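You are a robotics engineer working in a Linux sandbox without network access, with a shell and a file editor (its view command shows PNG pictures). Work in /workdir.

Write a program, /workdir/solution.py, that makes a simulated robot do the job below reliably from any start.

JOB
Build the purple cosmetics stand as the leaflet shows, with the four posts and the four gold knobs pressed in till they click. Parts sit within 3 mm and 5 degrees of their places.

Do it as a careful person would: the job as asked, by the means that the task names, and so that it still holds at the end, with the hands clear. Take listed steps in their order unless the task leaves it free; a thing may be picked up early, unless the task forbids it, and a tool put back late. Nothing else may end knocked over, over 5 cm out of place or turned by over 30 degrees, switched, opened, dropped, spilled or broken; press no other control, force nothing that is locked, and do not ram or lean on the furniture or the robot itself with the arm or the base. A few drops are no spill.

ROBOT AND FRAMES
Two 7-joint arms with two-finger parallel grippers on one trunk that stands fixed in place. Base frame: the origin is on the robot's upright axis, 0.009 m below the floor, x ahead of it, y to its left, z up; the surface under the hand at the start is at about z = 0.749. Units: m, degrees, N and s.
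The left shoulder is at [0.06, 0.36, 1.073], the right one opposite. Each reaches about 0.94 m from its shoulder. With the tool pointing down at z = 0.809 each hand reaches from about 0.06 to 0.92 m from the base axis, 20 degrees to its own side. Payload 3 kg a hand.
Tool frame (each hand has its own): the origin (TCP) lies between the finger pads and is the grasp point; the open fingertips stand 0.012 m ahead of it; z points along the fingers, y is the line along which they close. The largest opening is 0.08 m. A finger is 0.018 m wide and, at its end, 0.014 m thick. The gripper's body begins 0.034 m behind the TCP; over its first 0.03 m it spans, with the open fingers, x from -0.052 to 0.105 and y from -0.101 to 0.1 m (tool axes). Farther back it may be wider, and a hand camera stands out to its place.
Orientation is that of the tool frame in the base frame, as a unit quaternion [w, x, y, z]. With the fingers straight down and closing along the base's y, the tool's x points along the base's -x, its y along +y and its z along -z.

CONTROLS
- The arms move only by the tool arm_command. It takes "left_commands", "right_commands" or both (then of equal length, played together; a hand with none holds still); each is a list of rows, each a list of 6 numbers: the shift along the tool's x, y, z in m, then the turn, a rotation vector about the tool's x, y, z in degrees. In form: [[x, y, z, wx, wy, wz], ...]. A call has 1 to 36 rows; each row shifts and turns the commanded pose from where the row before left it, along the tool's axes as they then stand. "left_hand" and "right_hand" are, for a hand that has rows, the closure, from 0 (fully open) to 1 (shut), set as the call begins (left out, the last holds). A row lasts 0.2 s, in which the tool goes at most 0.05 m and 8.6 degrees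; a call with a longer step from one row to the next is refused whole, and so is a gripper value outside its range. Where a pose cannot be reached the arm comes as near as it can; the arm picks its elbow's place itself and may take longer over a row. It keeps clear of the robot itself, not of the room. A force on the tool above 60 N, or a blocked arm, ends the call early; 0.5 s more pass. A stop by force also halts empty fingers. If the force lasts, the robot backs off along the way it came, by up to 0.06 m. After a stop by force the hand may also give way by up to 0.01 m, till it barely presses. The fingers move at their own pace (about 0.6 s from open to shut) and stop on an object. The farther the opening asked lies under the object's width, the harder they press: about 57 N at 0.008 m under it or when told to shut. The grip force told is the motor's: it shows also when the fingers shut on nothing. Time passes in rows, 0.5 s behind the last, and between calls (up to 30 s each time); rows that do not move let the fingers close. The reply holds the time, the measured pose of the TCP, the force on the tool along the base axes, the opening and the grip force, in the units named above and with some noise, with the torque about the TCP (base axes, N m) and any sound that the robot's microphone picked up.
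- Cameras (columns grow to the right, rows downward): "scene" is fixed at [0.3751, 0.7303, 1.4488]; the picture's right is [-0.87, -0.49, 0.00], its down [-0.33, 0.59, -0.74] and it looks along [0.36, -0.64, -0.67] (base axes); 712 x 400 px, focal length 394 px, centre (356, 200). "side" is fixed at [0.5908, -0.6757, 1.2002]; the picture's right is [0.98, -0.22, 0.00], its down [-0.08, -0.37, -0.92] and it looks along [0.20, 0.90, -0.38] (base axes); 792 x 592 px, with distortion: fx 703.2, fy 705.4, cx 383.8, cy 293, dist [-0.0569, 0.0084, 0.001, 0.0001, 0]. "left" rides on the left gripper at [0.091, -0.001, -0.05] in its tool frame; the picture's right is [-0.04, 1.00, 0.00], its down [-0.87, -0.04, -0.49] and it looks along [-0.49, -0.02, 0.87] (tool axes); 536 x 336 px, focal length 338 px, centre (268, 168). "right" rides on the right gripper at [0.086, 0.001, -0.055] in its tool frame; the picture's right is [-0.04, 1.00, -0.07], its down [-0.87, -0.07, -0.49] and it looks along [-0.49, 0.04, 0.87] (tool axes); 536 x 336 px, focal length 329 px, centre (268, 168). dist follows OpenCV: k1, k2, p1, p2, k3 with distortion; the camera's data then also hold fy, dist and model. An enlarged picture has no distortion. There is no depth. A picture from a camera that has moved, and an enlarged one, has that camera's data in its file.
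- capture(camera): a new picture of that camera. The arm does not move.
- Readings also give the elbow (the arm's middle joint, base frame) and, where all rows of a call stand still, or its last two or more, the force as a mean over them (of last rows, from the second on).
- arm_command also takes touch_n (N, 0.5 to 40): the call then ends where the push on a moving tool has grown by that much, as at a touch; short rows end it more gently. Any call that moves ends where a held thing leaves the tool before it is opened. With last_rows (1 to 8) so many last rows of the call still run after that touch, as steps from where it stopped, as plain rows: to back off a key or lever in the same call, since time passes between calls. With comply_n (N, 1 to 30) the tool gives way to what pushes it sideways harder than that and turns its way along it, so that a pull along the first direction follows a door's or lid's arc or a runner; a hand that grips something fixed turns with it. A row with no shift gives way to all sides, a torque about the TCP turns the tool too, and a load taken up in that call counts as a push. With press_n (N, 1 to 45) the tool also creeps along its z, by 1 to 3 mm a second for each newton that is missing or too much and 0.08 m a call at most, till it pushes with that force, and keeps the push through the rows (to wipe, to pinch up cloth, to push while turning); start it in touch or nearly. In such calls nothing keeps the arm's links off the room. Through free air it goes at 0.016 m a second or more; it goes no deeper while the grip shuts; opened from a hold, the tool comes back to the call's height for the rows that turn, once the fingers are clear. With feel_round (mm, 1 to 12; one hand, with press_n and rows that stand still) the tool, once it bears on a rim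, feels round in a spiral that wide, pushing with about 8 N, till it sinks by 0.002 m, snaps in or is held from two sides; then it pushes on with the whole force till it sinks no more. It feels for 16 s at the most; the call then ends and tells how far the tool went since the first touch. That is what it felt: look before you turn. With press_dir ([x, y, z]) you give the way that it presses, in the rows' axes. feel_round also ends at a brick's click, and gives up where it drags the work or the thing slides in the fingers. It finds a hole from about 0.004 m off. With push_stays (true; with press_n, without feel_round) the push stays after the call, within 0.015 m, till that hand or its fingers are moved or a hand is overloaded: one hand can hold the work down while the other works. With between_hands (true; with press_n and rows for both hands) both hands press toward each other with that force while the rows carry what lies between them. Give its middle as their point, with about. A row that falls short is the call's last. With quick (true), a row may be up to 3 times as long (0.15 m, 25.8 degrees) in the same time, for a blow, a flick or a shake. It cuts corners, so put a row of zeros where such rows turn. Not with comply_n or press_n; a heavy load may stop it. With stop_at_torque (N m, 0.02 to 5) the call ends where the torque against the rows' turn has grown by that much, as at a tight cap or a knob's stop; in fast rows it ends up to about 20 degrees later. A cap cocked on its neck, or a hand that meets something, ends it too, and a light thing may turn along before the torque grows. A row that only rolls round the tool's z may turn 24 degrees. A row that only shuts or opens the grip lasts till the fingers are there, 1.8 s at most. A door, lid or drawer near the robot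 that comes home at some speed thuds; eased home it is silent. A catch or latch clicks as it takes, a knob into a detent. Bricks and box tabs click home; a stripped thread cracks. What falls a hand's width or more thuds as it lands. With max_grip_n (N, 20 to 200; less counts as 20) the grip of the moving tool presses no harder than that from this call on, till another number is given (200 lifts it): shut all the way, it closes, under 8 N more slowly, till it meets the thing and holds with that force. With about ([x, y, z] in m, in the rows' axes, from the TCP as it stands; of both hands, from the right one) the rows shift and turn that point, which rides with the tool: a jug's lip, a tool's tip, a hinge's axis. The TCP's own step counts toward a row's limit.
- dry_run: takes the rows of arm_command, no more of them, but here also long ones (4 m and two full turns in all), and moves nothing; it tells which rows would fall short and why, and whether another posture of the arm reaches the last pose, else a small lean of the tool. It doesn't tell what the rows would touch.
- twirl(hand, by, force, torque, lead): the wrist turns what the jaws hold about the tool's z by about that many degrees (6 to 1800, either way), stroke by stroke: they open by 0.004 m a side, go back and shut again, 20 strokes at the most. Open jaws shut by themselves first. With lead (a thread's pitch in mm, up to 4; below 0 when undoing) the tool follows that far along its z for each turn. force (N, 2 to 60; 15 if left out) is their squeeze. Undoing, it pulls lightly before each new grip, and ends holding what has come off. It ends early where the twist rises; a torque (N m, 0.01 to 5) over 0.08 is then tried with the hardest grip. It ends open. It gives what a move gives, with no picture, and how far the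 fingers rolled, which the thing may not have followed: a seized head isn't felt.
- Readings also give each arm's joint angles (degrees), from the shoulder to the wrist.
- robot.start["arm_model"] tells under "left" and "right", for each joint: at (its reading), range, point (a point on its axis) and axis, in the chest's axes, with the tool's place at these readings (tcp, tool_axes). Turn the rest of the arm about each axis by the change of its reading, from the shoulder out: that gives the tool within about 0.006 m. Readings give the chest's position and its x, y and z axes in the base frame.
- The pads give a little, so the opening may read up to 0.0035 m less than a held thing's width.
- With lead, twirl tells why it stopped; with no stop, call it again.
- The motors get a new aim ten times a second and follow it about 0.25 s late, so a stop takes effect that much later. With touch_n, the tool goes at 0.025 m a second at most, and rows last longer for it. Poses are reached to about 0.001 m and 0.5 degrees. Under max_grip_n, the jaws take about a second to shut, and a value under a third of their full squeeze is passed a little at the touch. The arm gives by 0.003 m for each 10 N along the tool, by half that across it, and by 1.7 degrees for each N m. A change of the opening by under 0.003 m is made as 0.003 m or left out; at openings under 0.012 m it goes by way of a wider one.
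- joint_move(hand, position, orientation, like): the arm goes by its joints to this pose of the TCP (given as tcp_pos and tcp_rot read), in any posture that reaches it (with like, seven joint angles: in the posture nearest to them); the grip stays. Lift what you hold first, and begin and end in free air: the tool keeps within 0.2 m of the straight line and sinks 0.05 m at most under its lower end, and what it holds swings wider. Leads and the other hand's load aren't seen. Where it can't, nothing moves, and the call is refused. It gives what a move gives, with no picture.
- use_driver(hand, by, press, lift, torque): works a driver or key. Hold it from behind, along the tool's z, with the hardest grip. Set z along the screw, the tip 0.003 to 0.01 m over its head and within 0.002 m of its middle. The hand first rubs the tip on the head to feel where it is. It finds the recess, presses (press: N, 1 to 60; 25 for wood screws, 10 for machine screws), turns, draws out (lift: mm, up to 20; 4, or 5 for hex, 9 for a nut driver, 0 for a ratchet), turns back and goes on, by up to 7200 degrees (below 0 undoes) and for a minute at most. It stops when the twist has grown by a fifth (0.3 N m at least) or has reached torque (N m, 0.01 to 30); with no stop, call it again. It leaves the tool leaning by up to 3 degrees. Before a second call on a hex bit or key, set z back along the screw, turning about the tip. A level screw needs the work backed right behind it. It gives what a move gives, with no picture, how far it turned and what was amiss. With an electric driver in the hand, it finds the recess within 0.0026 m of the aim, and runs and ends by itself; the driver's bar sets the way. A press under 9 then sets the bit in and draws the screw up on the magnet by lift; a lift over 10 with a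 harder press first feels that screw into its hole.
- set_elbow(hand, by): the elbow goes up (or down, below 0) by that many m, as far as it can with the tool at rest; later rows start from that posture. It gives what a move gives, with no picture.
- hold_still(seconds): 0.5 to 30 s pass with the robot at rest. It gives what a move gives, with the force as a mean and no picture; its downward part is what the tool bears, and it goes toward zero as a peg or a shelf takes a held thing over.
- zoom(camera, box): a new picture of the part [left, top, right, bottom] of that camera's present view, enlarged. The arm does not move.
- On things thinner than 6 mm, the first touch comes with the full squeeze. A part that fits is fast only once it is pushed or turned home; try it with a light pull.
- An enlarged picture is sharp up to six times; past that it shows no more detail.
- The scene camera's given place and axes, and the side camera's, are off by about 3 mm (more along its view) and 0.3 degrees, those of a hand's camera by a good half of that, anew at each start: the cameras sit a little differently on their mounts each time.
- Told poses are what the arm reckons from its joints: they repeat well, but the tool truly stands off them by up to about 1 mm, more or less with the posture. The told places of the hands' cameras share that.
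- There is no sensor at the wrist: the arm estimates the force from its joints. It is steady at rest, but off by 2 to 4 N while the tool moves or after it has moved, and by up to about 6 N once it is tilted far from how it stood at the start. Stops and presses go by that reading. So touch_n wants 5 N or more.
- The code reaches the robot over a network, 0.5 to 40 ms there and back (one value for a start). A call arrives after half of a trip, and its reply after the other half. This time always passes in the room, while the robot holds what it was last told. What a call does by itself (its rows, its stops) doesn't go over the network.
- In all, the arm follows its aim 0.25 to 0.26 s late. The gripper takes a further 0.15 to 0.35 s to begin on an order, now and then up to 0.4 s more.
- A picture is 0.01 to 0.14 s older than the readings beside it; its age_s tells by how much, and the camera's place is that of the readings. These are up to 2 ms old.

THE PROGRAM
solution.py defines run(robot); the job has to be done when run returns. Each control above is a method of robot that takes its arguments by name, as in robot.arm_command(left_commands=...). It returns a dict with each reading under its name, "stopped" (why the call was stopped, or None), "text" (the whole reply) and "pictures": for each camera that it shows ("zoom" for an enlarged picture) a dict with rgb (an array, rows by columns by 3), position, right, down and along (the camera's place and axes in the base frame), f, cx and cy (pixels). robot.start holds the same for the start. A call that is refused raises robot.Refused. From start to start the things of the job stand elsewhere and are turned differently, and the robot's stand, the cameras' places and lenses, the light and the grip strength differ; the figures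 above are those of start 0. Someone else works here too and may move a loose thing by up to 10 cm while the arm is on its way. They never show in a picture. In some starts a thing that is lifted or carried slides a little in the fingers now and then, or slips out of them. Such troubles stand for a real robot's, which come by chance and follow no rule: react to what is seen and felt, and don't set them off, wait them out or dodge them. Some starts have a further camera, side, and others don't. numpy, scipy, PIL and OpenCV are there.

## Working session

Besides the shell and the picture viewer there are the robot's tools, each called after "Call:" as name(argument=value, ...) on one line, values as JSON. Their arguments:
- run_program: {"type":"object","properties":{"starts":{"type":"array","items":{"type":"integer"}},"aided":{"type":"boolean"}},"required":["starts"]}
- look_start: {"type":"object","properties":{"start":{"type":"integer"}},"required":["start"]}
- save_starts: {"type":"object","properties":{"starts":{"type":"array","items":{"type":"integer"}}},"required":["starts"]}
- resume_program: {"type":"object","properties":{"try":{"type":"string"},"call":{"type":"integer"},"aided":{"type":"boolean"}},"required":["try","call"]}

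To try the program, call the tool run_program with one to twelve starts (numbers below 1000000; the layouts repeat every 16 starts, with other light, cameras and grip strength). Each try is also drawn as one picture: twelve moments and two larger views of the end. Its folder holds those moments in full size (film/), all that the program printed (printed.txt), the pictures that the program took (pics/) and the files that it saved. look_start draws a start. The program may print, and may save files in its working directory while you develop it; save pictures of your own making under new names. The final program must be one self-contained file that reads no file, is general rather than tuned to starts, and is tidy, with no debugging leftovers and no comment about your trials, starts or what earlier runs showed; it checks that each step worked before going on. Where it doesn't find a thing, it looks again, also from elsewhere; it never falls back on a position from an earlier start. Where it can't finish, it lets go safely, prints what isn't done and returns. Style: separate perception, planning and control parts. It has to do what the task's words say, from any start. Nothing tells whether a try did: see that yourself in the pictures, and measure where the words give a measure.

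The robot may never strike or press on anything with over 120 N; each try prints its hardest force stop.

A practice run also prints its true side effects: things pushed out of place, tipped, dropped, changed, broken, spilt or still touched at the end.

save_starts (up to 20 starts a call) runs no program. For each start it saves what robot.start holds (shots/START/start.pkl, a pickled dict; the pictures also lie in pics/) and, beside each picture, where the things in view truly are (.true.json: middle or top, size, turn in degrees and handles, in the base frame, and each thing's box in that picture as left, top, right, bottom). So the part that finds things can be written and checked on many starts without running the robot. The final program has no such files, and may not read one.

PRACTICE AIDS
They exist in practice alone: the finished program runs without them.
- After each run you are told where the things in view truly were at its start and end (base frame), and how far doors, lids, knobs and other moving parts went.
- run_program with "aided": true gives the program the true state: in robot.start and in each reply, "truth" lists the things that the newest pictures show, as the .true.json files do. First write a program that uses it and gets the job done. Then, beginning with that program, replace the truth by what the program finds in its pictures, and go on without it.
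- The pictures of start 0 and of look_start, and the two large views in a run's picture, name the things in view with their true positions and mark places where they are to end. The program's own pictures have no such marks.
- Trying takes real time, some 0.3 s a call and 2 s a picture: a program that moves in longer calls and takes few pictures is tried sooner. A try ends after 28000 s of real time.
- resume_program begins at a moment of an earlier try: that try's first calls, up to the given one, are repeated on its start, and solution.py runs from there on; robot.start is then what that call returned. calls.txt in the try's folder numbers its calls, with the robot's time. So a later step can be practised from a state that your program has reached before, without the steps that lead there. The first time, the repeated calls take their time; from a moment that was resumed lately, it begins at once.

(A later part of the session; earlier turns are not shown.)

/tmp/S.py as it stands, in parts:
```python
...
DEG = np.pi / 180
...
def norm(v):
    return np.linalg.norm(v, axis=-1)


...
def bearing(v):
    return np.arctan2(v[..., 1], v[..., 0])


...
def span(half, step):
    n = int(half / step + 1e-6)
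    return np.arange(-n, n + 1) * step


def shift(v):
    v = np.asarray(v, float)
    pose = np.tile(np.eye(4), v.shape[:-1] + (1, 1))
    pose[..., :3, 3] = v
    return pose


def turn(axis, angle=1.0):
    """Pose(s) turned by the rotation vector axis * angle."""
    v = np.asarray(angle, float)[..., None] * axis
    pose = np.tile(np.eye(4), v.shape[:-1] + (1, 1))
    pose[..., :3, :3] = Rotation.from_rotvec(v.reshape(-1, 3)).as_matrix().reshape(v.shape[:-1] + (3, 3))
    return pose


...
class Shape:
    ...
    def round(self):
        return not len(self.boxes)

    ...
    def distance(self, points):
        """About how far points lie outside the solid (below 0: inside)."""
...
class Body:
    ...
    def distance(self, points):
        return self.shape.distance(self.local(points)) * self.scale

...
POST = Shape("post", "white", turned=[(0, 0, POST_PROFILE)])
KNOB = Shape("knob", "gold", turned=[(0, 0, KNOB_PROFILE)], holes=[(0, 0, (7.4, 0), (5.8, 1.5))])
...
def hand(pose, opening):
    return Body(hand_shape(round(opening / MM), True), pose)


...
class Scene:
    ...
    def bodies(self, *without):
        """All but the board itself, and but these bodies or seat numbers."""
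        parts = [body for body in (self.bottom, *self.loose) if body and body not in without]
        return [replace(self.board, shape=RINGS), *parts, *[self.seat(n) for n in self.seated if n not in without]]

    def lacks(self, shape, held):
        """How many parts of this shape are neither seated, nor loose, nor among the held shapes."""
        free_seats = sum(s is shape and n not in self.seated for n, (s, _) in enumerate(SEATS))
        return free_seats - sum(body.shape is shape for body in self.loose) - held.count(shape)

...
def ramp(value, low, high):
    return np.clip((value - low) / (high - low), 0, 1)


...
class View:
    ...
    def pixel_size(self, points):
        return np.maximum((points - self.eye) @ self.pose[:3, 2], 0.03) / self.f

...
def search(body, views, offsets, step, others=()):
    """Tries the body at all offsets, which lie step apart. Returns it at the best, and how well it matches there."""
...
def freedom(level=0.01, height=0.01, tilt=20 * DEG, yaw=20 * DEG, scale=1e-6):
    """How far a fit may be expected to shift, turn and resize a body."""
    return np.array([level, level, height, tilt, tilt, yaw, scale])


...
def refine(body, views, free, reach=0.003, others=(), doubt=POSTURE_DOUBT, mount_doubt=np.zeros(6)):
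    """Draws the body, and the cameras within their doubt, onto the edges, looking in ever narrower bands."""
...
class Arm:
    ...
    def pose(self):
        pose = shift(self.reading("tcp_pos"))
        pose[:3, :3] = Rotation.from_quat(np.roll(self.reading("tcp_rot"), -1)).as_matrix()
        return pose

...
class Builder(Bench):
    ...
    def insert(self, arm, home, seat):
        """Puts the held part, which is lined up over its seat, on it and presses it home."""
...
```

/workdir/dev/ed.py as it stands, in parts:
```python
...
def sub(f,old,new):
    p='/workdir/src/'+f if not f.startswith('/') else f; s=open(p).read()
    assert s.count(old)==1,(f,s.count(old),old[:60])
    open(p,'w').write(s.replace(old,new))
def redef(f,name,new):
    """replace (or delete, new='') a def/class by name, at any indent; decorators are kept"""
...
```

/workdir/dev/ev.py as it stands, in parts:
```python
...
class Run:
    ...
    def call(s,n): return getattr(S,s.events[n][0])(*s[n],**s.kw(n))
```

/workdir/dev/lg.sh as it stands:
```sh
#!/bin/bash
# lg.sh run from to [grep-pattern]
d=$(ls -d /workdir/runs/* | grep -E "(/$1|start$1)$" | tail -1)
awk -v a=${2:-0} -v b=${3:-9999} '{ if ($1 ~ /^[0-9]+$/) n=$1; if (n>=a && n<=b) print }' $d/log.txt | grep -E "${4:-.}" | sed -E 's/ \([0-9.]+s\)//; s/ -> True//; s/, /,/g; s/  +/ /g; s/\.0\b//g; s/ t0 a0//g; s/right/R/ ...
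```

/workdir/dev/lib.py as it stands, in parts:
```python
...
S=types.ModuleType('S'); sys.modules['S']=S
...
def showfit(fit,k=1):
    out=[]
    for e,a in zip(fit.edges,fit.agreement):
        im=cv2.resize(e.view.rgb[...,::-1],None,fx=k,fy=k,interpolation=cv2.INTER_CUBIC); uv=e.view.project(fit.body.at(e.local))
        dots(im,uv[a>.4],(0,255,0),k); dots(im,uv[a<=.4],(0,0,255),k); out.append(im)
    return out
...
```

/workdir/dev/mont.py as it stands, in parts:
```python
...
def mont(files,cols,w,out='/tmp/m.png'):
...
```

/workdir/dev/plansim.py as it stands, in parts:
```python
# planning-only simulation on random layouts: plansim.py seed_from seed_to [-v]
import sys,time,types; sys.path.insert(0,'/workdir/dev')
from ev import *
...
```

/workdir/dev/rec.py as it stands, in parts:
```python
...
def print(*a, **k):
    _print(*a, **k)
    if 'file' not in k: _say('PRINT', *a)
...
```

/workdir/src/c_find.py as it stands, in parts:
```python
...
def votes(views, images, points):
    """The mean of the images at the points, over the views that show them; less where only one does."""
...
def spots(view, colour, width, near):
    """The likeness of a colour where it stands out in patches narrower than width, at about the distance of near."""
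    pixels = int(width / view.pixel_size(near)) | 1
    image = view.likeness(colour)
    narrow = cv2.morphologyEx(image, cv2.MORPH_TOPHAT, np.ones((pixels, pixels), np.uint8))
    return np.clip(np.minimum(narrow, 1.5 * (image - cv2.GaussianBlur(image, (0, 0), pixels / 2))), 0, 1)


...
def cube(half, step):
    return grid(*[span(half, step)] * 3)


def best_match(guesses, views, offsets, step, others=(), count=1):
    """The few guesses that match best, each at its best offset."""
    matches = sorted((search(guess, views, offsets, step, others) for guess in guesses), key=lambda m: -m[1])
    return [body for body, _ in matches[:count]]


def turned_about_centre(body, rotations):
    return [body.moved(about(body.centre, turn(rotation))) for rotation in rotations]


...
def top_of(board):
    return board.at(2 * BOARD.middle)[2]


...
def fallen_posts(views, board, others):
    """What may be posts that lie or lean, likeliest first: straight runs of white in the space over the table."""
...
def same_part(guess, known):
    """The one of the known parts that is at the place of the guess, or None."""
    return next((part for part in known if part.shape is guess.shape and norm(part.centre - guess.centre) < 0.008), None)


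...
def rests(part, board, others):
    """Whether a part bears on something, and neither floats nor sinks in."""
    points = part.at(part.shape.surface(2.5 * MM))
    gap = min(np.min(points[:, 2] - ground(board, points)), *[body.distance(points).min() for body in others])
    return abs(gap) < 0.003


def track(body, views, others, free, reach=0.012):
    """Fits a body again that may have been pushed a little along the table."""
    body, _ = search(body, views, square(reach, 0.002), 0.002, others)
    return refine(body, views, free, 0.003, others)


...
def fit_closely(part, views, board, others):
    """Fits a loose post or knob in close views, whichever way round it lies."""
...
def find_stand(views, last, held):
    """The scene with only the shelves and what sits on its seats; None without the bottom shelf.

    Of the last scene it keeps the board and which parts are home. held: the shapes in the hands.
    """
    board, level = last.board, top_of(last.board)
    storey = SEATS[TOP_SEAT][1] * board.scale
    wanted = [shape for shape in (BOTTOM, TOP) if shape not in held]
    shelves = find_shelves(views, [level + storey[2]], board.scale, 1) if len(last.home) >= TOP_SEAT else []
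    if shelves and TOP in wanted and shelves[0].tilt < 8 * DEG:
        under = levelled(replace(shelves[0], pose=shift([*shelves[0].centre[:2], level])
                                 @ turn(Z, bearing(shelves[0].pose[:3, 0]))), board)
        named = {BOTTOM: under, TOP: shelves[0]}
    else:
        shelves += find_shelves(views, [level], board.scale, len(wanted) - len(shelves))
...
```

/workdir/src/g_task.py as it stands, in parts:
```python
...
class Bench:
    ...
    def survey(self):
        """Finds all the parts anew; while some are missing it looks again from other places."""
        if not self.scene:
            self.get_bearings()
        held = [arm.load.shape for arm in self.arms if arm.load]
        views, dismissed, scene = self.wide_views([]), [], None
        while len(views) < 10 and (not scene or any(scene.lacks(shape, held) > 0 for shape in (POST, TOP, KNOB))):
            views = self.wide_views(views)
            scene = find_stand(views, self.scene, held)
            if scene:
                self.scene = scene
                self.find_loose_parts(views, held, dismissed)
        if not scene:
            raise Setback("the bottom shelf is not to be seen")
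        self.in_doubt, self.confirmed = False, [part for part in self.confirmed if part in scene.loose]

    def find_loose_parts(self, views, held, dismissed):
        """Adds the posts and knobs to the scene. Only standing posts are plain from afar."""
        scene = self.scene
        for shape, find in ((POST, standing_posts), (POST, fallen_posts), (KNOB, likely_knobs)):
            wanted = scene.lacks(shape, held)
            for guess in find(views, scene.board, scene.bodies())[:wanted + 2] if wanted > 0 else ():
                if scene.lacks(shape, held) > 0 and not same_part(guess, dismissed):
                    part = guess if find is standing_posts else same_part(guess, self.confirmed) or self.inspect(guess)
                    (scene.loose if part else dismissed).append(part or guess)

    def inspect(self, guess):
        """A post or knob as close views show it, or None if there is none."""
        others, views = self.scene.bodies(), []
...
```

```bash
cd /workdir && W=200 dev/lg.sh 029_start11 336 358; cat src/e_plan.py
```

```text
 336 759.1 travel R P[455.2,-546.9,1094.2] l32.4 y39
 339 769.6 . joint_move L [0.365,-0.2862,1.0757] F [-2.5,-0.6,0.2] w 0.08 0 [68.3,23.4,1.1,90.1,-27.2,57.1,86.3] 
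 339 769.6 travel L P[368.1,-287.1,1075.9] l25.5 y5.5
 340 769.6 #89 find_stand -> Scene(bottom shelf@[715.9,-45.2,761.3] t0 a-83.5 seated[1,2,3] home[1,2,3]
 top shelf@[754.2,213.6,761.3] t0 a48.6
 )
 340 769.6 #90 standing_posts board@[771.7,-53.4,739.1] t0 a-92.7 -> 
 340 769.6 #91 fallen_posts board@[771.7,-53.4,739.1] t0 a-92.7 -> [828,-214,760] [957,-157,755]
 340 769.6 inspect post@[828.5,-213.9,760.3] t92 a129.3
 342 769.6 #92 fit_closely post@[828.5,-213.9,760.3] t92 a129.3 board@[771.7,-53.4,739.1] t0 a-92.7 -> Fit(q0.29 n[318,318] post@[830.4,-213.6,758.6] t89 a-51.1)
 343 778.5 travel L P[672.9,-150.9,1021.2] l11.8 y-15
 345 782.7 travel R P[798.2,-379.9,1040] l18.5 y79.1
 346 782.7 #93 fit_closely post@[828.5,-213.9,760.3] t92 a129.3 board@[771.7,-53.4,739.1] t0 a-92.7 -> Fit(q0.49 n[303,303,261,318] post@[828.1,-215.4,757.2] t87.2 a-52.5)
 346 782.7 inspect post@[957.3,-157.5,754.8] t90.7 a-96.2
 347 785.8 travel R P[841.9,-356.6,985.1] l32.4 y59
 349 788.2 travel R P[833.1,-372,1123.3] l18.5 y59.1
 350 788.2 #94 fit_closely post@[957.3,-157.5,754.8] t90.7 a-96.2 board@[771.7,-53.4,739.1] t0 a-92.7 -> Fit(q0.29 n[286,254] post@[948.5,-155.8,770.3] t91.4 a-97.3)
 352 791 travel R P[841.9,-356.6,985.1] l32.4 y59
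 353 791 #95 fit_closely post@[957.3,-157.5,754.8] t90.7 a-96.2 board@[771.7,-53.4,739.1] t0 a-92.7 -> Fit(q0.23 n[281,249,317,278] post@[951.8,-157.5,762] t91.8 a-97.1)
 353 791 #96 likely_knobs board@[771.7,-53.4,739.1] t0 a-92.7 -> [657,-298,757] [906,-261,757] [708,-350,744] [624,-234,757]
 354 795.9 travel R P[781.8,-425.1,1134.5] l4.9 y99.2
 356 801.3 travel L P[765,323.4,1116.3] l3.9 y-75
 357 801.3 #97 find_stand -> Scene(bottom shelf@[715.6,-45.1,761.3] t0 a-83.5 seated[1,2,3] home[1,2,3]
 top shelf@[753.9,213.5,761.3] t0 a48.6
 )
 357 801.3 #98 standing_posts board@[771.7,-53.4,739.1] t0 a-92.7 -> 
 357 801.3 #99 fallen_posts board@[771.7,-53.4,739.1] t0 a-92.7 -> [828,-214,760]
 357 801.3 #100 likely_knobs board@[771.7,-53.4,739.1] t0 a-92.7 -> [657,-298,757] [906,-261,757] [708,-350,744] [624,-234,757]
 358 812.7 travel L P[486.4,443.2,1075.9] l25.5 y-34.5


# ======================================================================================================
# Planning: viewpoints, grasps and places
# ======================================================================================================

def thinned(points, count):
    return points[np.random.default_rng(0).permutation(len(points))[:count]]


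def widened(points):
    return (thinned(points, 300)[:, None] + grid(*[[-0.014, 0.014]] * 3)).reshape(-1, 3)


def viewpoints(arm, aims, distances, subjects, earlier, terrain, other_arm):
    """Tool poses, best first, from which the camera sees most of the subjects, and not as the earlier views did.

    subjects: pairs of points and of the bodies that may hide them.
    """
    poses = [arm.pose]
    for azimuth, slope in product(np.arange(0, 360, 20) * DEG, np.array([34, 48, 62]) * DEG):
        camera = turn(Z, azimuth) @ turn(Y, slope - np.pi / 2) @ DOWN @ turn(Z, np.pi / 2)
        past_fingers = turn(X, -7 * DEG) @ inverse(arm.mount)
        poses += [shift(aim) @ camera @ shift(-distance * Z) @ past_fingers for aim in aims for distance in distances]
    poses = np.array(poses)
    travel = np.abs(arm.kinematics.way(poses) - arm.kinematics.way(arm.pose)) @ np.repeat([0.15, 0.02], [3, 4])
    cost = 0.2 * arm.kinematics.strain(poses) + travel + 0.05
    cost[gap_between(arm.kinematics.envelope(poses), other_arm) < 2 * ARM_MARGIN] = np.inf
    cost[lift_needed(arm.kinematics, shift(-0.01 * Z) @ poses, arm.opening, arm.load, terrain) > 0] = np.inf
    cost[0], options = 0, []
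    seen_before = [[(unit(view.eye - points), view.shows(points, hiding)) for view in earlier]
                   for points, hiding in subjects]
    for k in np.flatnonzero(np.isfinite(cost)):
        sight, gains = arm.sight(poses[k]), []
        for (points, hiding), before in zip(subjects, seen_before):
            worth = sight.shows(points, hiding) * ramp(norm(points - sight.eye), 2.2 * max(distances), min(distances))
            for ray, shown in before:
                worth = worth * np.where(shown, 0.1 + 0.7 * ramp(norm(unit(sight.eye - points) - ray), 0, 0.9), 1)
            gains.append(worth.mean())
        options.append((cost[k] - np.mean(np.log(np.add(gains, 0.005))), k))
    return [poses[k] for _, k in sorted(options)]


@dataclass
class Hold:
    """A way to hold a part: the tool's pose in the part's frame, up to a turn about the part's axis."""
    pose: np.ndarray
    width: float
    opening: float
    cost: float


def side_holds(scale, width, first, last, heights, cost):
    """(Pose, width, cost) of the grips on a round stretch of a part, given in mm, that have enough of it in the pads."""
    axis = np.arange(first + 0.25, last, 0.5)[:, None] * Z * MM * scale
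    half_width, _, _, back, tip = np.array(FINGER[0]) * MM
    for height, pitch, off in product(heights, range(-165, 181, 15), (0, 3, 6, 8.5)):
        pose = shift(np.array([off * np.sign(pitch), 0, height]) * MM) @ turn(Y, pitch * DEG) @ DOWN
        x, _, z = apply(inverse(pose), axis).T
        length = 0.5 * np.sum((np.abs(x) < half_width) & (z > back) & (z < tip))
        if length > 6 and (pitch or not off):
            slant = 0.3 * min(abs(pitch) / 45, 1.2) ** 2
            yield pose, width * MM * scale, cost + slant + 0.06 * off + 0.1 * max(0, 11 - length)


def end_holds(scale):
    """(Pose, width, cost) of the grips on the two ends of a knob."""
    for side, (x, z) in product((1, -1), [(0, 4), (3, 6), (-3, 6), (6, 9), (-6, 9)]):
        pose = shift(KNOB.middle * scale) @ turn(X, side * np.pi / 2) @ shift(np.array([x, 0, -z]) * MM)
        yield pose, 2 * KNOB.middle[2] * scale, 1.1 + (x / 8) ** 2


def wall_holds(scale):
    """(Pose, width, cost) of the grips on a shelf's divider and its walls; the nearer its middle, the better."""
    places = [(0, 0, 90), (0, 28, 90), (0, -28, 90), *product((24, -24), (56, -56), [0]), (94, 0, 90), (-94, 0, 90)]
    for (x, y, yaw), pitch in product(places, span(45, 7.5)):
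        place = np.array([x * scale, y * scale, 23]) * MM
        pose = shift(place) @ turn(Z, yaw * DEG) @ turn(Y, pitch * DEG) @ DOWN
        yield pose, 0.004 * scale, abs(pitch) / 200 + np.hypot(x, y) / 50


@lru_cache(maxsize=None)
def holds(shape, scale):
    """All holds, plainest first."""
    if shape is POST:
        grips = [*side_holds(scale, 11, 106, 146, [106 * scale + 18.5, 106 * scale + 21], 0),
                 *side_holds(scale, 18, 16, 106, [66 * scale], 0.6),
                 *side_holds(scale, 18, 16, 106, np.array([24, 45, 83, 98]) * scale, 1.2)]
    elif shape is KNOB:
        grips = [*side_holds(scale, 22, 0, 16, [16, 18, 13, 10, 7, 3], 0), *end_holds(scale)]
    else:
        grips = wall_holds(scale)
    result = [Hold(pose, width, width + 2 * gap * MM, cost + 0.1 * (8 - gap))
              for (pose, width, cost), gap in product(grips, (8, 3.5))]
    return sorted((hold for hold in result if hand(hold.pose, hold.opening).distance(shape.skin * scale).min() > MM),
                  key=lambda hold: hold.cost)


def same_poses(shape, poses):
    """The poses with all the turns about the shape's axis that leave it alike."""
    turns = turn(Z, np.arange(0, 360, 7.5 if shape.round else 180) * DEG)
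    return (np.reshape(poses, (-1, 1, 4, 4)) @ turns).reshape(-1, 4, 4)


def pose_costs(kinematics, poses, opening, terrain, load=None):
    """For each tool pose, how steep, cramped and far it is; inf where the arm can't be there and rise from there."""
    def cramped(body, margin, penalty):
        return lambda some: np.where(terrain.headroom(apply(some, body.skin), margin * MM) < 1.5 * MM, penalty, 0)

    def awkward(some):
        twist = kinematics.way(some)[:, 6] - kinematics.easy_yaw(origin(some))
        failures = sum(ramp(pose_gap(some, pose), 0.07, 0.02) for pose in kinematics.shunned)
        return kinematics.strain(some) + 0.04 * twist ** 2 + np.interp(failures, [0, 1, 2.2], [0, 0.5, 3], right=np.inf)

    def hemmed_in(some):
        risen = shift((lift_needed(kinematics, some, opening, load, terrain)[:, None] + 0.01) * Z) @ some
        low = np.interp(limb_room(kinematics, some, terrain), [0, 0.03], [1, 0], left=np.inf)
        return low + 0.2 * kinematics.strain(risen, spare=-7 * DEG)

    def crossed(some):
        return np.where(gap_between(kinematics.envelope(some), kinematics.other_parked) < 2 * ARM_MARGIN, np.inf, 0)

    tips, whole = fingers(AT_TOOL, opening), hand(AT_TOOL, opening)
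    cost = np.where(lean_of(poses) < 63 * DEG, 0.3 * (lean_of(poses) / (45 * DEG)) ** 2, np.inf)
    for judge in (cramped(tips, 2, np.inf), cramped(whole, 2, np.inf), awkward, hemmed_in, crossed,
                  cramped(whole, 4, 1.0), cramped(whole, 8, 0.4), cramped(whole, 14, 0.15)):
        able = np.isfinite(cost)
        if able.any():
            cost[able] += judge(poses[able])
    return cost


def as_held(part, hold):
    return replace(part, pose=inverse(hold.pose))


def placings(arm, load, opening, goals, terrain):
    """For each goal, the least cost of having the load (a body in the tool frame) there, and the tool's pose then."""
    poses = same_poses(load.shape, [goal.pose for goal in goals]) @ inverse(load.pose)
    costs = pose_costs(arm.kinematics, poses, opening, terrain, load).reshape(len(goals), -1)
    best = poses.reshape(len(goals), -1, 4, 4)[range(len(goals)), costs.argmin(1)]
    return costs.min(1) + [goal.cost for goal in goals], best


def best_placing(arm, load, opening, goals, terrain):
    """(Cost, tool pose, goal) for the best of the goals."""
    costs, poses = placings(arm, load, opening, goals, terrain)
    return costs.min(), poses[costs.argmin()], goals[costs.argmin()]


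@dataclass
class Goal:
    """A pose for a part: on a seat of the stand, or else set down."""
    pose: np.ndarray
    cost: float = 0.0
    seat: int = None


@dataclass
class Transfer:
    """How a part is to be taken so that it can get to its goal."""
    cost: float
    arm: object
    part: Body
    hold: Hold
    grasp: np.ndarray
    goal: Goal


def plan_transfer(arms, scene, part, goals, limit=np.inf):
    """The best transfer of the part to one of the goals that costs less than the limit, or None."""
    terrain, best = terrain_of(scene, part), None
    for hold, arm in product(holds(part.shape, part.scale) if goals else (), arms):
        if hold.cost < limit and norm(part.centre - arm.kinematics.shoulder) < 1.02:
            cost, grasp, _ = best_placing(arm, as_held(part, hold), hold.opening, [Goal(part.pose)], terrain)
            if hold.cost + cost < limit:
                more, _, goal = best_placing(arm, as_held(part, hold), hold.opening, goals, terrain)
                if hold.cost + cost + more < limit:
                    best = Transfer(hold.cost + cost + more, arm, part, hold, grasp, goal)
                    limit = best.cost - 0.1
    return best


def seat_goals(scene):
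    return [Goal(scene.seat(n).pose, seat=n) for n in scene.due() if n not in scene.seated]


def distances_from(cells):
    return ndimage.distance_transform_edt(~cells) * Terrain.CELL


def crowding(terrain, floor, radius=0.0):
    """A map of how hemmed in a part on this floor is: by anything close to it, and by tall things farther off."""
    low, tall = [distances_from(terrain.height > floor + height) - radius for height in (0.004, 0.05)]
    return ramp(low, 0.05, 0) + 2 * ramp(tall, 0.12, 0)


def overreach(arms):
    """Per arm, a map of how far places are out of its easy reach."""
    return np.array([np.maximum(norm((Terrain.places() - arm.kinematics.shoulder)[..., :2]) - 0.72, 0) for arm in arms])


def free_places(arms, scene, part, terrain):
    """Some roomy places on the board or at its ends for the part, as near to it and to the arms as may be."""
    board, places, far = scene.board, Terrain.places(), overreach(arms)
    floor, radius = ground(board, places), norm(part.shape.skin[:, :2]).max() * part.scale
    beyond = np.any(np.abs(board.local(places)[..., :2]) > BOARD.boxes[0, :2, 1] + (0.18 * part.shape.round, 0), -1)
    inside = distances_from(beyond | (np.abs(inset(board, places)) < Terrain.CELL))
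    cost = crowding(terrain, floor, radius) + ramp(inside - radius, 0.04, 0) + 5 * far.min(0) + 2 * far.max(0)
    cost += 2 * norm((places - part.centre)[..., :2])
    cost[np.minimum(inside, distances_from(terrain.height > floor + 2 * MM)) < 0.6 * radius + 0.01] = np.inf
    chosen = []
    while len(chosen) < 12 and np.isfinite(cost.min()):
        cell = np.unravel_index(cost.argmin(), cost.shape)
        chosen.append((cost[cell], places[cell] + floor[cell] * Z))
        cost[norm(places - places[cell]) < 0.07] = np.inf
    return chosen


RESTING_TILTS = {POST: (0, 90), KNOB: (0, 90), BOTTOM: (0,), TOP: (0,)}


def resting_goals(arms, scene, part, keep_free=()):
    """Free poses for the part to rest in: best upright, else lying."""
    terrain, goals = terrain_of(scene, part).with_bodies(keep_free), []
    for (cost, place), tilt in product(free_places(arms, scene, part, terrain), RESTING_TILTS[part.shape]):
        for yaw in [0] if part.shape.round and not tilt else range(0, 360, 30):
            lying = replace(part, pose=turn(Z, yaw * DEG) @ turn(Y, tilt * DEG))
            lowest = lying.at(part.shape.surface(1.3 * MM))[:, 2].min()
            lying = lying.moved(shift(place - lying.centre * (1, 1, 0) - lowest * Z))
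            if terrain.headroom(lying.skin, 0.008) > -MM:
                goals.append(Goal(lying.pose, cost + tilt / 90))
    return goals


def plan_relay(arms, scene, part, goals):
    """A transfer that sets the part down where it can go on to the goals from, or at least lies more upright."""
    if not plan_transfer(arms, scene, part, [Goal(part.pose)]):
        return None
    terrain, stops = terrain_of(scene, part), resting_goals(arms, scene, part)
    onward = [8 if replace(part, pose=stop.pose).tilt < part.tilt - 15 * DEG else np.inf for stop in stops]
    for hold, arm in product([hold for hold in holds(part.shape, part.scale) if stops and hold.cost < 1.3], arms):
        load = as_held(part, hold)
        cost = hold.cost + best_placing(arm, load, hold.opening, goals, terrain)[0]
        if cost < 3:
            onward = np.minimum(onward, cost + placings(arm, load, hold.opening, stops, terrain)[0])
    stops = [Goal(stop.pose, stop.cost + more) for stop, more in zip(stops, onward) if np.isfinite(more)]
    return plan_transfer(arms, scene, part, stops)


@dataclass
class Drag:
    """A level move of the hand that slides a thing along, gripped or just pushed."""
    cost: float
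    arm: object
    opening: float
    start: np.ndarray
    move: np.ndarray


FORK = 0.012        # the opening with which the fingertips push
DRAG_MOVES = np.concatenate([length * heading(np.arange(0, 360, 15) * DEG) for length in (0.02, 0.04, 0.07)])
DRAG_SHARES = np.linspace(0.1, 1, 10)[:, None]


def slides_freely(points, terrain):
    """For each of the drag moves, whether a thing with these points neither meets anything nor loses the ground."""
    rooms = np.array([terrain.headroom(points + (DRAG_SHARES * move)[:, None], 0) for move in DRAG_MOVES])
    return np.all((rooms > -0.003) & (rooms < 0.006), 1)


def helpful_moves(points, hardship, allowed, sense=1):
    """(Cost, move) for the drag moves that take points to least hardship; with sense -1 they move all else."""
    before, *after = hardship[Terrain.cells(points + sense * np.vstack([0 * Z, DRAG_MOVES])[:, None])].mean(1)
    gains = (before - after - 2 * norm(DRAG_MOVES)) * allowed
    return [(-5 * gains[k], DRAG_MOVES[k]) for k in np.argsort(-gains)[:12] if gains[k] > 0.03]


def drags(arms, poses, opening, costs, moves, before, after):
    """The drags by these moves from the best of the tool poses. before, after: the terrains."""
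    for arm in arms if moves else ():
        first = costs + pose_costs(arm.kinematics, poses, opening, before)
        for k, (cost, move) in product([k for k in np.argsort(first)[:3] if np.isfinite(first[k])], moves):
            later = pose_costs(arm.kinematics, shift(DRAG_SHARES * move) @ poses[k], opening, after).max()
            if np.isfinite(later):
                yield Drag(cost + (first[k] + later) / 2, arm, opening, poses[k], move)


def pinches(arms, knob, moves, terrain):
    """Drags with a knob between the pads, however it lies."""
    yaw, pitch, x, z = grid(range(0, 360, 10), span(60, 7.5), span(6, 3), [3, 6, 9]).T
    offsets = shift(np.column_stack([x, 0 * x, -z]) * MM)
    poses = shift(knob.centre) @ turn(Z, yaw * DEG) @ turn(Y, pitch * DEG) @ DOWN @ offsets
    return drags(arms, poses, 0.035 * knob.scale, (x / 8) ** 2 + (z / 10) ** 2, moves, terrain, terrain)


def pushes(arms, part, points, moves, terrain):
    """Drags with the fingertips behind these points of a part, as low as they can go."""
    yaw, pitch = grid(range(0, 360, 90), span(45, 7.5)).T * DEG
    for cost, move in moves:
        poses, way = turn(Z, bearing(move) + yaw) @ turn(Y, pitch) @ DOWN, unit(move)
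        tips = apply(poses, fingers(AT_TOOL, FORK).skin)
        lowest = tips[..., 2].min(1)
        ends = np.where((tips[..., 2] < lowest[:, None] + 0.015)[..., None], tips, np.nan)
        places = points.mean(0) - np.nanmean(ends, 1)
        places += np.outer(np.min(points @ way) - np.nanmax(ends @ way, 1) - places @ way - 0.003, way)
        swept = tips + places[:, None] + np.vstack([0 * Z, DRAG_SHARES * move])[:, None, None]
        places[:, 2] += 0.0025 - terrain.headroom(swept, 2 * MM).min(0)
        costs = np.interp(points[:, 2].max() - lowest - places[:, 2], [0.003, 0.012], [3, 1.5], left=np.inf)
        costs[part.distance(tips + places[:, None]).min(1) < MM] = np.inf
        yield from drags(arms, shift(places) @ poses, FORK, costs, [(cost, move + 0.003 * way)], terrain, terrain)


def stand_drags(arms, scene, part):
    """Drags of the stand, by its upper shelf, away from a part that lies beside it."""
    bottom, roofed = scene.bottom, TOP_SEAT in scene.seated
    stand = Terrain(0).with_bodies([bottom, *map(scene.seat, scene.seated)])
    around = terrain_of(scene, part, bottom, *scene.seated)
    gaps = bottom.distance(part.skin - (DRAG_SHARES[..., None] * DRAG_MOVES)[..., None, :]).min((0, 2))
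    allowed = slides_freely(bottom.skin, around) & (gaps > min(bottom.distance(part.skin).min(), 0.003))
    allowed &= inset(scene.board, bottom.skin + DRAG_MOVES[:, None]).min(1) > 0
    allowed &= part.skin[:, 2].max() < top_of(scene.board) + 0.031
    moves = helpful_moves(part.skin, crowding(stand, top_of(scene.board)), allowed, sense=-1)
    poses, widths, costs = map(np.array, zip(*wall_holds(bottom.scale)))
    poses = np.concatenate(same_poses(TOP, (scene.seat(TOP_SEAT) if roofed else bottom).pose)[:, None] @ poses)
    before, after = terrain_of(scene, TOP_SEAT if roofed else bottom), around.with_bodies([part])
    return drags(arms, poses, widths[0] + 0.016, np.tile(costs, 2) + 1, moves, before, after)


def plan_drag(arms, scene, part):
    """The best drag after which a knob, or an end of a post, lies nearer or more in the open; or None."""
    terrain, skin = terrain_of(scene, part), part.at(part.shape.surface(5 * MM))
    hardship = crowding(terrain, skin[:, 2].min()) + 120 * overreach(arms).min(0) ** 2
    along, options = (skin - part.centre) @ part.axis, list(stand_drags(arms, scene, part))
    for points in [skin] if part.shape is KNOB else [skin[along > 0.045], skin[along < -0.045]]:
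        moves = helpful_moves(points, hardship, slides_freely(points, terrain))
        options += pushes(arms, part, points, moves, terrain)
        options += pinches(arms, part, moves, terrain) if part.shape is KNOB else ()
    return min(options, key=lambda drag: drag.cost, default=None)


def building_sites(arms, scene):
    """Poses for the bottom shelf, best first: wholly on the board, clear of the loose parts, in reach, and near."""
    bottom, board = scene.bottom, scene.board
    moves = grid(span(0.2, 0.01), span(0.2, 0.01), span(np.pi / 2, 10 * DEG))
    feet = (origin(bottom.pose) + moves) * (1, 1, 0) + top_of(board) * Z
    poses = shift(feet) @ turn(Z, bearing(bottom.pose[:3, 0]) + moves[:, 2])
    sockets = apply(poses, np.column_stack([CORNERS, np.zeros(4)]) * MM * bottom.scale)
    stays = ~moves.any(1) & (bottom.tilt < 1.5 * DEG)
    fits = inset(board, sockets).min(1) > np.where(stays, 0.01, 0.018)
    moves, poses, sockets, stays = moves[fits], poses[fits], sockets[fits], stays[fits]
    cost = np.where(stays, 0, 1.5 + 2 * norm(moves[:, :2]) + 0.15 * np.abs(moves[:, 2]))
    cost += ramp(board.local(sockets)[..., 1].max(1), 0.11, 0.15)
    for body in scene.bodies(bottom):
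        outside = np.abs(apply(inverse(poses), thinned(body.skin, 300))[..., :2]) - BOTTOM.skin.max(0)[:2] * bottom.scale
        gap = norm(np.maximum(outside, 0)).min(1)
        if body.shape is KNOB:
            cost += 0.5 * ramp(gap, 0.06, 0.035)
        else:
            cost[~stays & (gap < (0.025 if body.shape is POST else 0.01))] = np.inf
            cost += 0.2 * ramp(gap, 0.05, 0.01)
        if body.shape is not RINGS:
            ends = origin(poses)[:, None] if body.shape is TOP else sockets
            far = [[ramp(norm((points - arm.kinematics.shoulder)[..., :2]), 0.74, 1.0) ** 2
                    for points in (ends, body.centre)] for arm in arms]
            cost += 3 * np.min([there.mean(1) + here for there, here in far], 0)
    return [Goal(poses[k], cost[k]) for k in np.argsort(cost)[:400] if np.isfinite(cost[k])]


def plan_clearing(arms, scene, site):
    """A transfer that takes away a knob which lies on the site or would be hard to take beside the stand, or None."""
    knobs = [body for body in scene.loose if body.shape is KNOB]
    built = replace(scene, bottom=replace(scene.bottom, pose=site), seated=set(range(TOP_SEAT + 1)), loose=knobs)
    seats = [Goal(built.seat(n).pose) for n in KNOB_SEATS]
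    for knob in knobs:
        gap = built.bottom.distance(knob.centre)
        if gap < 0.02 or (gap < 0.06 and not plan_transfer(arms, built, knob, seats, limit=3)):
            goals = [goal for goal in resting_goals(arms, scene, knob, built.bodies(*knobs))
                     if built.bottom.distance(replace(knob, pose=goal.pose).centre) > 0.07]
            transfer = plan_transfer(arms, scene, knob, goals)
            if transfer:
                return transfer
    return None


def fingertip_pose(arms, scene, seat):
    """(Arm, tool pose) with the shut fingers' tip on top of the seat's part, or None."""
    top = scene.seat(seat).at(2 * SEATS[seat][0].middle)
    half_width, tip = FINGER[0][0] * MM, FINGER[0][4] * MM
    poses = np.array([shift(top) @ turn(Z, yaw * DEG) @ turn(Y, pitch * DEG) @ DOWN
                      @ shift([half_width * np.sign(pitch), 0, -tip])
                      for yaw in range(0, 360, 15) for pitch in (0, -15, 15, -30, 30)])
    costs = np.array([pose_costs(arm.kinematics, poses, 0, terrain_of(scene, seat)) + lean_of(poses) for arm in arms])
    which, k = np.unravel_index(costs.argmin(), costs.shape)
    return (arms[which], poses[k]) if np.isfinite(costs.min()) else None
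```

```bash
cd /workdir && cp -r src bak/src_ctx5 && cat > /tmp/e.py <<'E'
import sys; sys.path.insert(0,'/workdir/dev')
from ed import *
sub('c_find.py','''    Of the last scene it keeps the board and which parts are home. held: the shapes in the hands.
    """
    board, level = last.board, top_of(last.board)
''','''    Of the last scene it keeps which parts are home, and follows the board, which lies loose. held: the shapes in hand.
    """
    fit = track(last.board, views, last.bodies(), freedom(height=1e-6, tilt=1e-6), reach=0.03)
    board, level = fit.body if fit.quality > 0.5 else last.board, top_of(last.board)
''')
E
cat dev/ed.py; python /tmp/e.py; cat > /tmp/t4.py <<'E'
import sys,time; sys.path.insert(0,'/workdir/dev')
from ev import *
r=Run('029_start11')
for n in (3,23,81,89,105):
    sc=r.call(n); print(n,(sc.board.centre*1000).round(1),bearing(sc.board.pose[:3,0])/DEG, sc.board.tilt, sc.board.scale)
    if n>80:
        print([(b.centre*1000).round().tolist() for b in S.fallen_posts(r[n][0],sc.board,sc.bodies())])
g,views,board,others=r[93]
f=S.fit_closely(g,views,sc.board,sc.bodies()); print(f.quality,f.body.centre,f.body.tilt/DEG); mont(showfit(f,2),2,640)
E
python /tmp/t4.py
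```

```text
import re
def sub(f,old,new):
    p='/workdir/src/'+f if not f.startswith('/') else f; s=open(p).read()
    assert s.count(old)==1,(f,s.count(old),old[:60])
    open(p,'w').write(s.replace(old,new))
def redef(f,name,new):
    """replace (or delete, new='') a def/class by name, at any indent; decorators are kept"""
    p='/workdir/src/'+f; L=open(p).read().split('\n')
    idx=[i for i,l in enumerate(L) if re.match(r'\s*(def|class) %s\b'%name,l)]; assert len(idx)==1,(f,name,idx)
    i=idx[0]; ind=len(L[i])-len(L[i].lstrip()); j=i+1
    while j<len(L) and (not L[j].strip() or len(L[j])-len(L[j].lstrip())>ind): j+=1
    k=j
    while not L[k-1].strip(): k-=1
    if new.strip(): L[i:k]=new.strip('\n').split('\n')
    elif j<len(L): L[i:j]=[]
    else:
        L[i:]=[]
        while not L[-1].strip(): L.pop()
        L.append('')
    open(p,'w').write('\n'.join(L))
3 [772.2 -52.3 739.1] -92.77697499220224 2.580956827951785e-08 0.9692945638712415
23 [772.1 -52.7 739.1] -92.76068154487683 2.580956827951785e-08 0.9692945641917582
81 [779.9 -51.5 739.1] -91.18267619076502 2.580956827951785e-08 0.9692945642165766
[[829.0, -213.0, 754.0]]
89 [779.9 -51.6 739.1] -91.16619670694894 2.9802322387695312e-08 0.9692945645299386
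[[830.0, -216.0, 757.0]]
105 [779.9 -51.6 739.1] -91.21988787087699 2.9802322387695312e-08 0.9692945649526433
[[830.0, -216.0, 756.0], [954.0, -155.0, 761.0]]
0.6102250214055395 [ 0.8289 -0.2146  0.7551] 89.2260156807027
```

View /tmp/m.png

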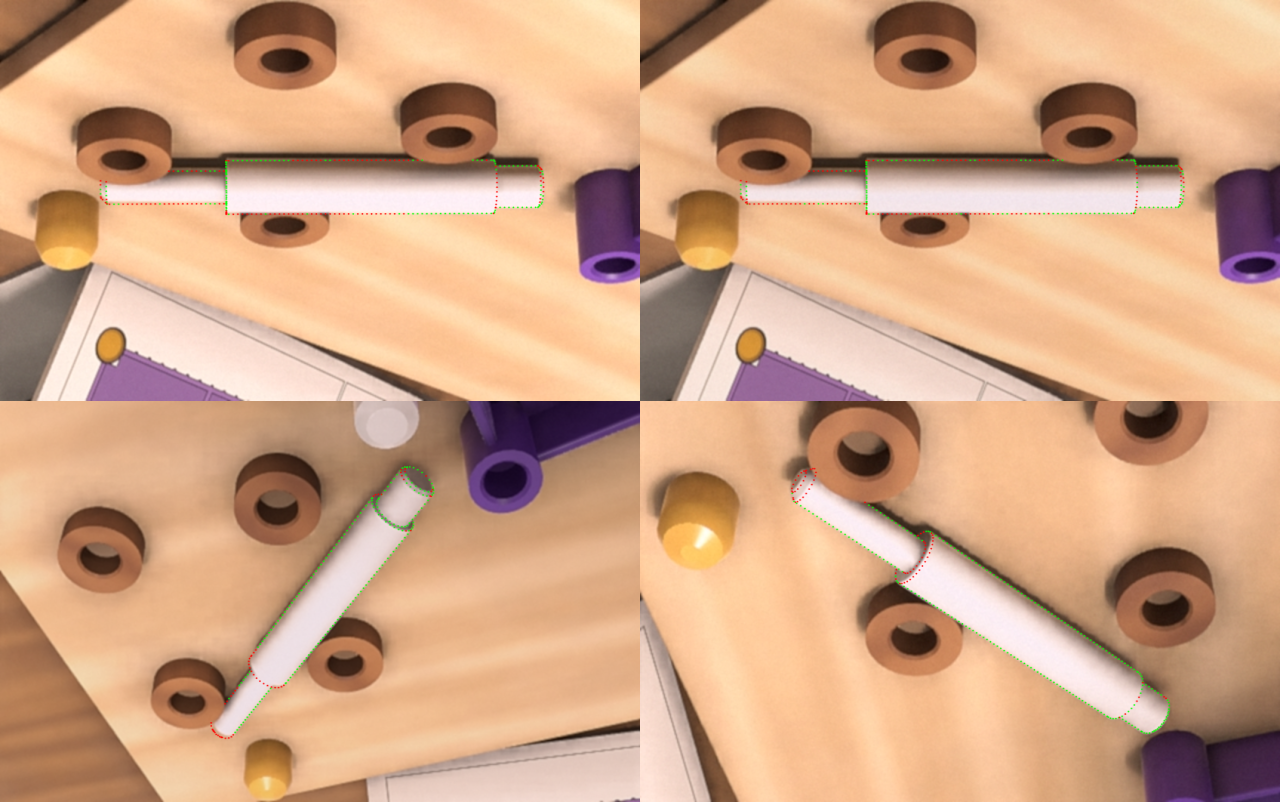

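```bash
cd /workdir && W=210 dev/lg.sh 029_start12 0 9999 'likely_knobs|inspect|PRINT|fit_closely|find_stand' | tail -42
```

```text
 324 702.5 #70 fit_closely knob@[635.4,-360.7,776.5] board@[732.7,-174.5,757] t0 a-96.7 -> Fit(q0.81 n[213,229] knob@[619.2,-376.5,776.3] t0.2 a165.5)
 385 806.4 PRINT Setback: the R hand met something on its way to the knob.
 395 831.7 #83 find_stand -> Scene(bottom shelf@[680.8,-160.5,780.6] t0 a74.4 seated[0,1,2,3,4,8] home[0,1,2,3,4,8]
 395 831.7 #84 likely_knobs board@[732.7,-174.5,757] t0 a-96.7 -> [619,-376,777] [843,-446,777] [635,-360,777] [1134,264,780] [937,24,776]
 395 831.7 inspect knob@[635.2,-360.3,776.5]
 399 846.2 #85 fit_closely knob@[635.2,-360.3,776.5] board@[732.7,-174.5,757] t0 a-96.7 -> Fit(q0.79 n[175,174] knob@[619.2,-376.4,776.6] t0.1 a140.6)
 399 846.2 inspect knob@[1133.6,263.9,779.6] t0 a-4.5
 403 855.5 #86 fit_closely knob@[1133.6,263.9,779.6] t0 a-4.5 board@[732.7,-174.5,757] t0 a-96.7 -> Fit(q0.29 n[219,194] knob@[1149.5,262.7,781] t146.3 a174.9)
 405 855.5 #87 fit_closely knob@[1133.6,263.9,779.6] t0 a-4.5 board@[732.7,-174.5,757] t0 a-96.7 -> Fit(q0.24 n[222,224,0,224] knob@[1129.5,267.9,759.7] t145.2 a177.7)
 405 855.5 inspect knob@[936.9,24.4,776.3] t0 a-128.7
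 408 863.7 #88 fit_closely knob@[936.9,24.4,776.3] t0 a-128.7 board@[732.7,-174.5,757] t0 a-96.7 -> Fit(q0.32 n[304,211] knob@[933.1,29,773.2] t90.2 a-95.6)
 412 876.4 #89 fit_closely knob@[936.9,24.4,776.3] t0 a-128.7 board@[732.7,-174.5,757] t0 a-96.7 -> Fit(q0.38 n[242,281,149,212] knob@[944,38.2,766.9] t37.1 a-6.8)
 417 891 #90 find_stand -> Scene(bottom shelf@[680.8,-160.5,780.6] t0 a74.4 seated[0,1,2,3,4,8] home[0,1,2,3,4,8]
 417 891 #91 likely_knobs board@[732.7,-174.5,757] t0 a-96.7 -> [619,-376,777] [844,-447,777] [635,-360,777] [1144,283,758]
 417 891 inspect knob@[1143.5,283.3,757.9] t0 a-85.4
 420 901.2 #92 fit_closely knob@[1143.5,283.3,757.9] t0 a-85.4 board@[732.7,-174.5,757] t0 a-96.7 -> Fit(q0.34 n[230,230] knob@[1129.7,294.3,762.7] t142.8 a170.5)
 422 901.2 #93 fit_closely knob@[1143.5,283.3,757.9] t0 a-85.4 board@[732.7,-174.5,757] t0 a-96.7 -> Fit(q0.33 n[227,227,0,227] knob@[1134.8,296.4,759.2] t142.6 a170.3)
 426 917.8 #94 find_stand -> Scene(bottom shelf@[680.7,-160.7,780.6] t0 a74.4 seated[0,1,2,3,4,8] home[0,1,2,3,4,8]
 426 917.8 #95 likely_knobs board@[732.7,-174.5,757] t0 a-96.7 -> [843,-447,777] [619,-376,777] [635,-360,777] [867,-578,770]
 426 917.8 inspect knob@[866.6,-577.7,769.9] t0 a157
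 430 930.7 #96 fit_closely knob@[866.6,-577.7,769.9] t0 a157 board@[732.7,-174.5,757] t0 a-96.7 -> Fit(q0.21 n[249,205] knob@[880.9,-562.9,763.5] t49.9 a-8)
 435 947.7 #97 find_stand -> Scene(bottom shelf@[680.7,-160.8,780.6] t0 a74.4 seated[0,1,2,3,4,8] home[0,1,2,3,4,8]
 435 947.7 #98 likely_knobs board@[732.7,-174.5,757] t0 a-96.7 -> [843,-447,777] [619,-376,777] [635,-360,777] [782,-155,894]
 435 947.7 inspect knob@[781.9,-155,894.2] t0 a177.7
 439 962.7 #99 fit_closely knob@[781.9,-155,894.2] t0 a177.7 board@[732.7,-174.5,757] t0 a-96.7 -> Fit(q0.38 n[274,274] knob@[777.6,-142.5,896.3] t89.7 a-4.7)
 442 969.5 #100 fit_closely knob@[781.9,-155,894.2] t0 a177.7 board@[732.7,-174.5,757] t0 a-96.7 -> Fit(q0.22 n[167,307,123,231] knob@[769.7,-133.7,919] t88.8 a30.4)
 449 990 PRINT Setback: the R hand met something on its way to the knob.
 458 1012.2 #103 find_stand -> Scene(bottom shelf@[680.6,-160.4,780.6] t0 a74.4 seated[0,1,2,3,4,8] home[0,1,2,3,4,8]
 458 1012.2 #104 likely_knobs board@[732.7,-174.5,757] t0 a-96.7 -> [844,-447,777] [619,-376,777] [636,-360,777] [935,-600,773] [746,-195,891] [844,-492,759] [771,295,762]
 458 1012.2 inspect knob@[619.3,-376.5,776.5]
 462 1023.8 #105 fit_closely knob@[619.3,-376.5,776.5] board@[732.7,-174.5,757] t0 a-96.7 -> Fit(q0.81 n[208,223] knob@[619.2,-376.7,776] t0.1 a163.5)
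 462 1023.8 inspect knob@[636,-360.3,776.5]
 466 1035.6 #106 fit_closely knob@[636,-360.3,776.5] board@[732.7,-174.5,757] t0 a-96.7 -> Fit(q0.81 n[225,225] knob@[636.2,-360.3,776.4] t0.1 a174.1)
 479 1064.8 PRINT Setback: the knob slipped out of the R hand.
 488 1084.2 #109 find_stand -> Scene(bottom shelf@[680.6,-160.5,780.6] t0 a74.4 seated[0,1,2,3,4,6,8] home[0,1,2,3,4,8]
 488 1084.2 #110 likely_knobs board@[732.7,-174.5,757] t0 a-96.7 -> [636,-360,777] [844,-446,777] [952,-592,765] [849,-484,762] [582,209,771]
 512 1131.1 PRINT Setback: the knob slipped out of the R hand.
 522 1159.8 #115 find_stand -> Scene(bottom shelf@[680.9,-160.8,780.6] t0 a74.4 seated[0,1,2,3,4,6,8] home[0,1,2,3,4,6,8]
 522 1159.8 #116 likely_knobs board@[732.7,-174.5,757] t0 a-96.7 -> [635,-350,777] [843,-447,777] [593,-196,899] [933,-598,774] [358,-455,781]
 522 1159.8 inspect knob@[635.3,-350.3,776.5]
 526 1170.9 #117 fit_closely knob@[635.3,-350.3,776.5] board@[732.7,-174.5,757] t0 a-96.7 -> Fit(q0.77 n[208,224] knob@[635.2,-350.2,776.2] t0.1 a-161.6)
 644 1355.5 PRINT The stand is built.
```

```bash
cd /workdir && cat > /tmp/e.py <<'E'
import sys; sys.path.insert(0,'/workdir/dev')
from ed import *
redef('c_find.py','fit_closely','''
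def knob_guesses(knob, views, others):
    """The likeliest ways in which a knob stands or lies at about this place."""
    blurs = [0.006 / view.pixel_size(knob.centre) for view in views]
    images = [cv2.GaussianBlur(spots(view, "gold", 0.04, knob.centre), (0, 0), blur) for view, blur in zip(views, blurs)]
    places = knob.centre + cube(0.02, 0.002)
    vacant = np.all([body.distance(places) > 0.004 for body in others], 0)
    golden = places[np.argmax(votes(views, images, places) * vacant)]
    outlined = search(knob, views, cube(0.009, 0.003), 0.003)[0].centre
    attitudes = [(0, 0), (180, 0), *product((50, 90, 116, 151), range(0, 360, 24))]
    guesses = [replace(knob, pose=shift(centre) @ turn(Z, yaw * DEG) @ turn(Y, tilt * DEG) @ shift(-KNOB.middle))
               for tilt, yaw in attitudes for centre in (golden, outlined)]
    return [match for group, count in ((guesses[:2], 2), (guesses[2:4], 1), (guesses[4:], 8))
            for match in best_match(group, views, cube(0.006, 0.002), 0.002, others, count)]


def post_guesses(post, views, others):
    """A lying post at about this place, either way round."""
    post, _ = search(post, views, cube(0.009, 0.003), 0.003, others)
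    return [search(body, views, span(0.02, 0.002)[:, None] * post.axis, 0.002, others)[0]
            for body in turned_about_centre(post, np.outer([0, np.pi], post.pose[:3, 1]))]


def fit_closely(part, views, board, others):
    """Fits a loose post or knob in close views, whichever way round it lies."""
    def merit(fit):
        strayed = ramp(norm(fit.body.centre - part.centre), 0.014, 0.022) if part.shape is KNOB else 0
        return fit.quality + 0.15 * rests(fit.body, board, others) - 0.1 * strayed

    guesses = (knob_guesses if part.shape is KNOB else post_guesses)(part, views, others)
    return max((refine(body, views, freedom(), 0.003, others) for body in guesses), key=merit)
''')
redef('g_task.py','find_loose_parts','''
    def find_loose_parts(self, views, held, dismissed):
        """Adds the posts and knobs to the scene. Only standing posts are plain from afar."""
        scene = self.scene
        for shape, find in ((POST, standing_posts), (POST, fallen_posts), (KNOB, likely_knobs)):
            wanted = scene.lacks(shape, held)
            guesses = find(views, scene.board, scene.bodies())[:wanted + 2] if wanted > 0 else []
            for guess in sorted(guesses, key=lambda guess: not same_part(guess, self.confirmed)):
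                if scene.lacks(shape, held) > 0 and not same_part(guess, dismissed + scene.loose):
                    part = guess if find is standing_posts else same_part(guess, self.confirmed) or self.inspect(guess)
                    (scene.loose if part else dismissed).append(part or guess)
''')
E
python /tmp/e.py; cat > /tmp/t4.py <<'E'
import sys,time,re; sys.path.insert(0,'/workdir/dev')
from ev import *
for run in ('029_start12','029_start10','029_start3','028_start2','028_start5'):
  r=Run(run); log=open(r.dir+'/log.txt').read()
  for n,(name,a,k) in enumerate(r.events):
    if name=='fit_closely':
        f=r.call(n); m=re.search(r'#%d fit_closely.*-> Fit\(q(\S+) .*@(\[.*\]) t(\S+)'%n,log)
        q,c,t=float(m[1]),np.array(eval(m[2])),float(m[3])
        if max(q,f.quality)>0.38 and (norm(c-f.body.centre*1000)>1 or abs(t-f.body.tilt/DEG)>5): print(run,n,r[n][0].centre*1000,'old',q,c,t,'new %.2f'%f.quality,(f.body.centre*1000).round(1),round(f.body.tilt/DEG))
E
time python /tmp/t4.py
```

```text
029_start12 70 [ 635.3531 -360.7117  776.5208] old 0.81 [ 619.2 -376.5  776.3] 0.2 new 0.71 [ 635.4 -360.5  776.2] 0
029_start12 85 [ 635.1821 -360.2899  776.5208] old 0.79 [ 619.2 -376.4  776.6] 0.1 new 0.79 [ 635.7 -360.3  776.5] 0
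real	1m19.671s
user	1m19.750s
sys	0m0.092s
```

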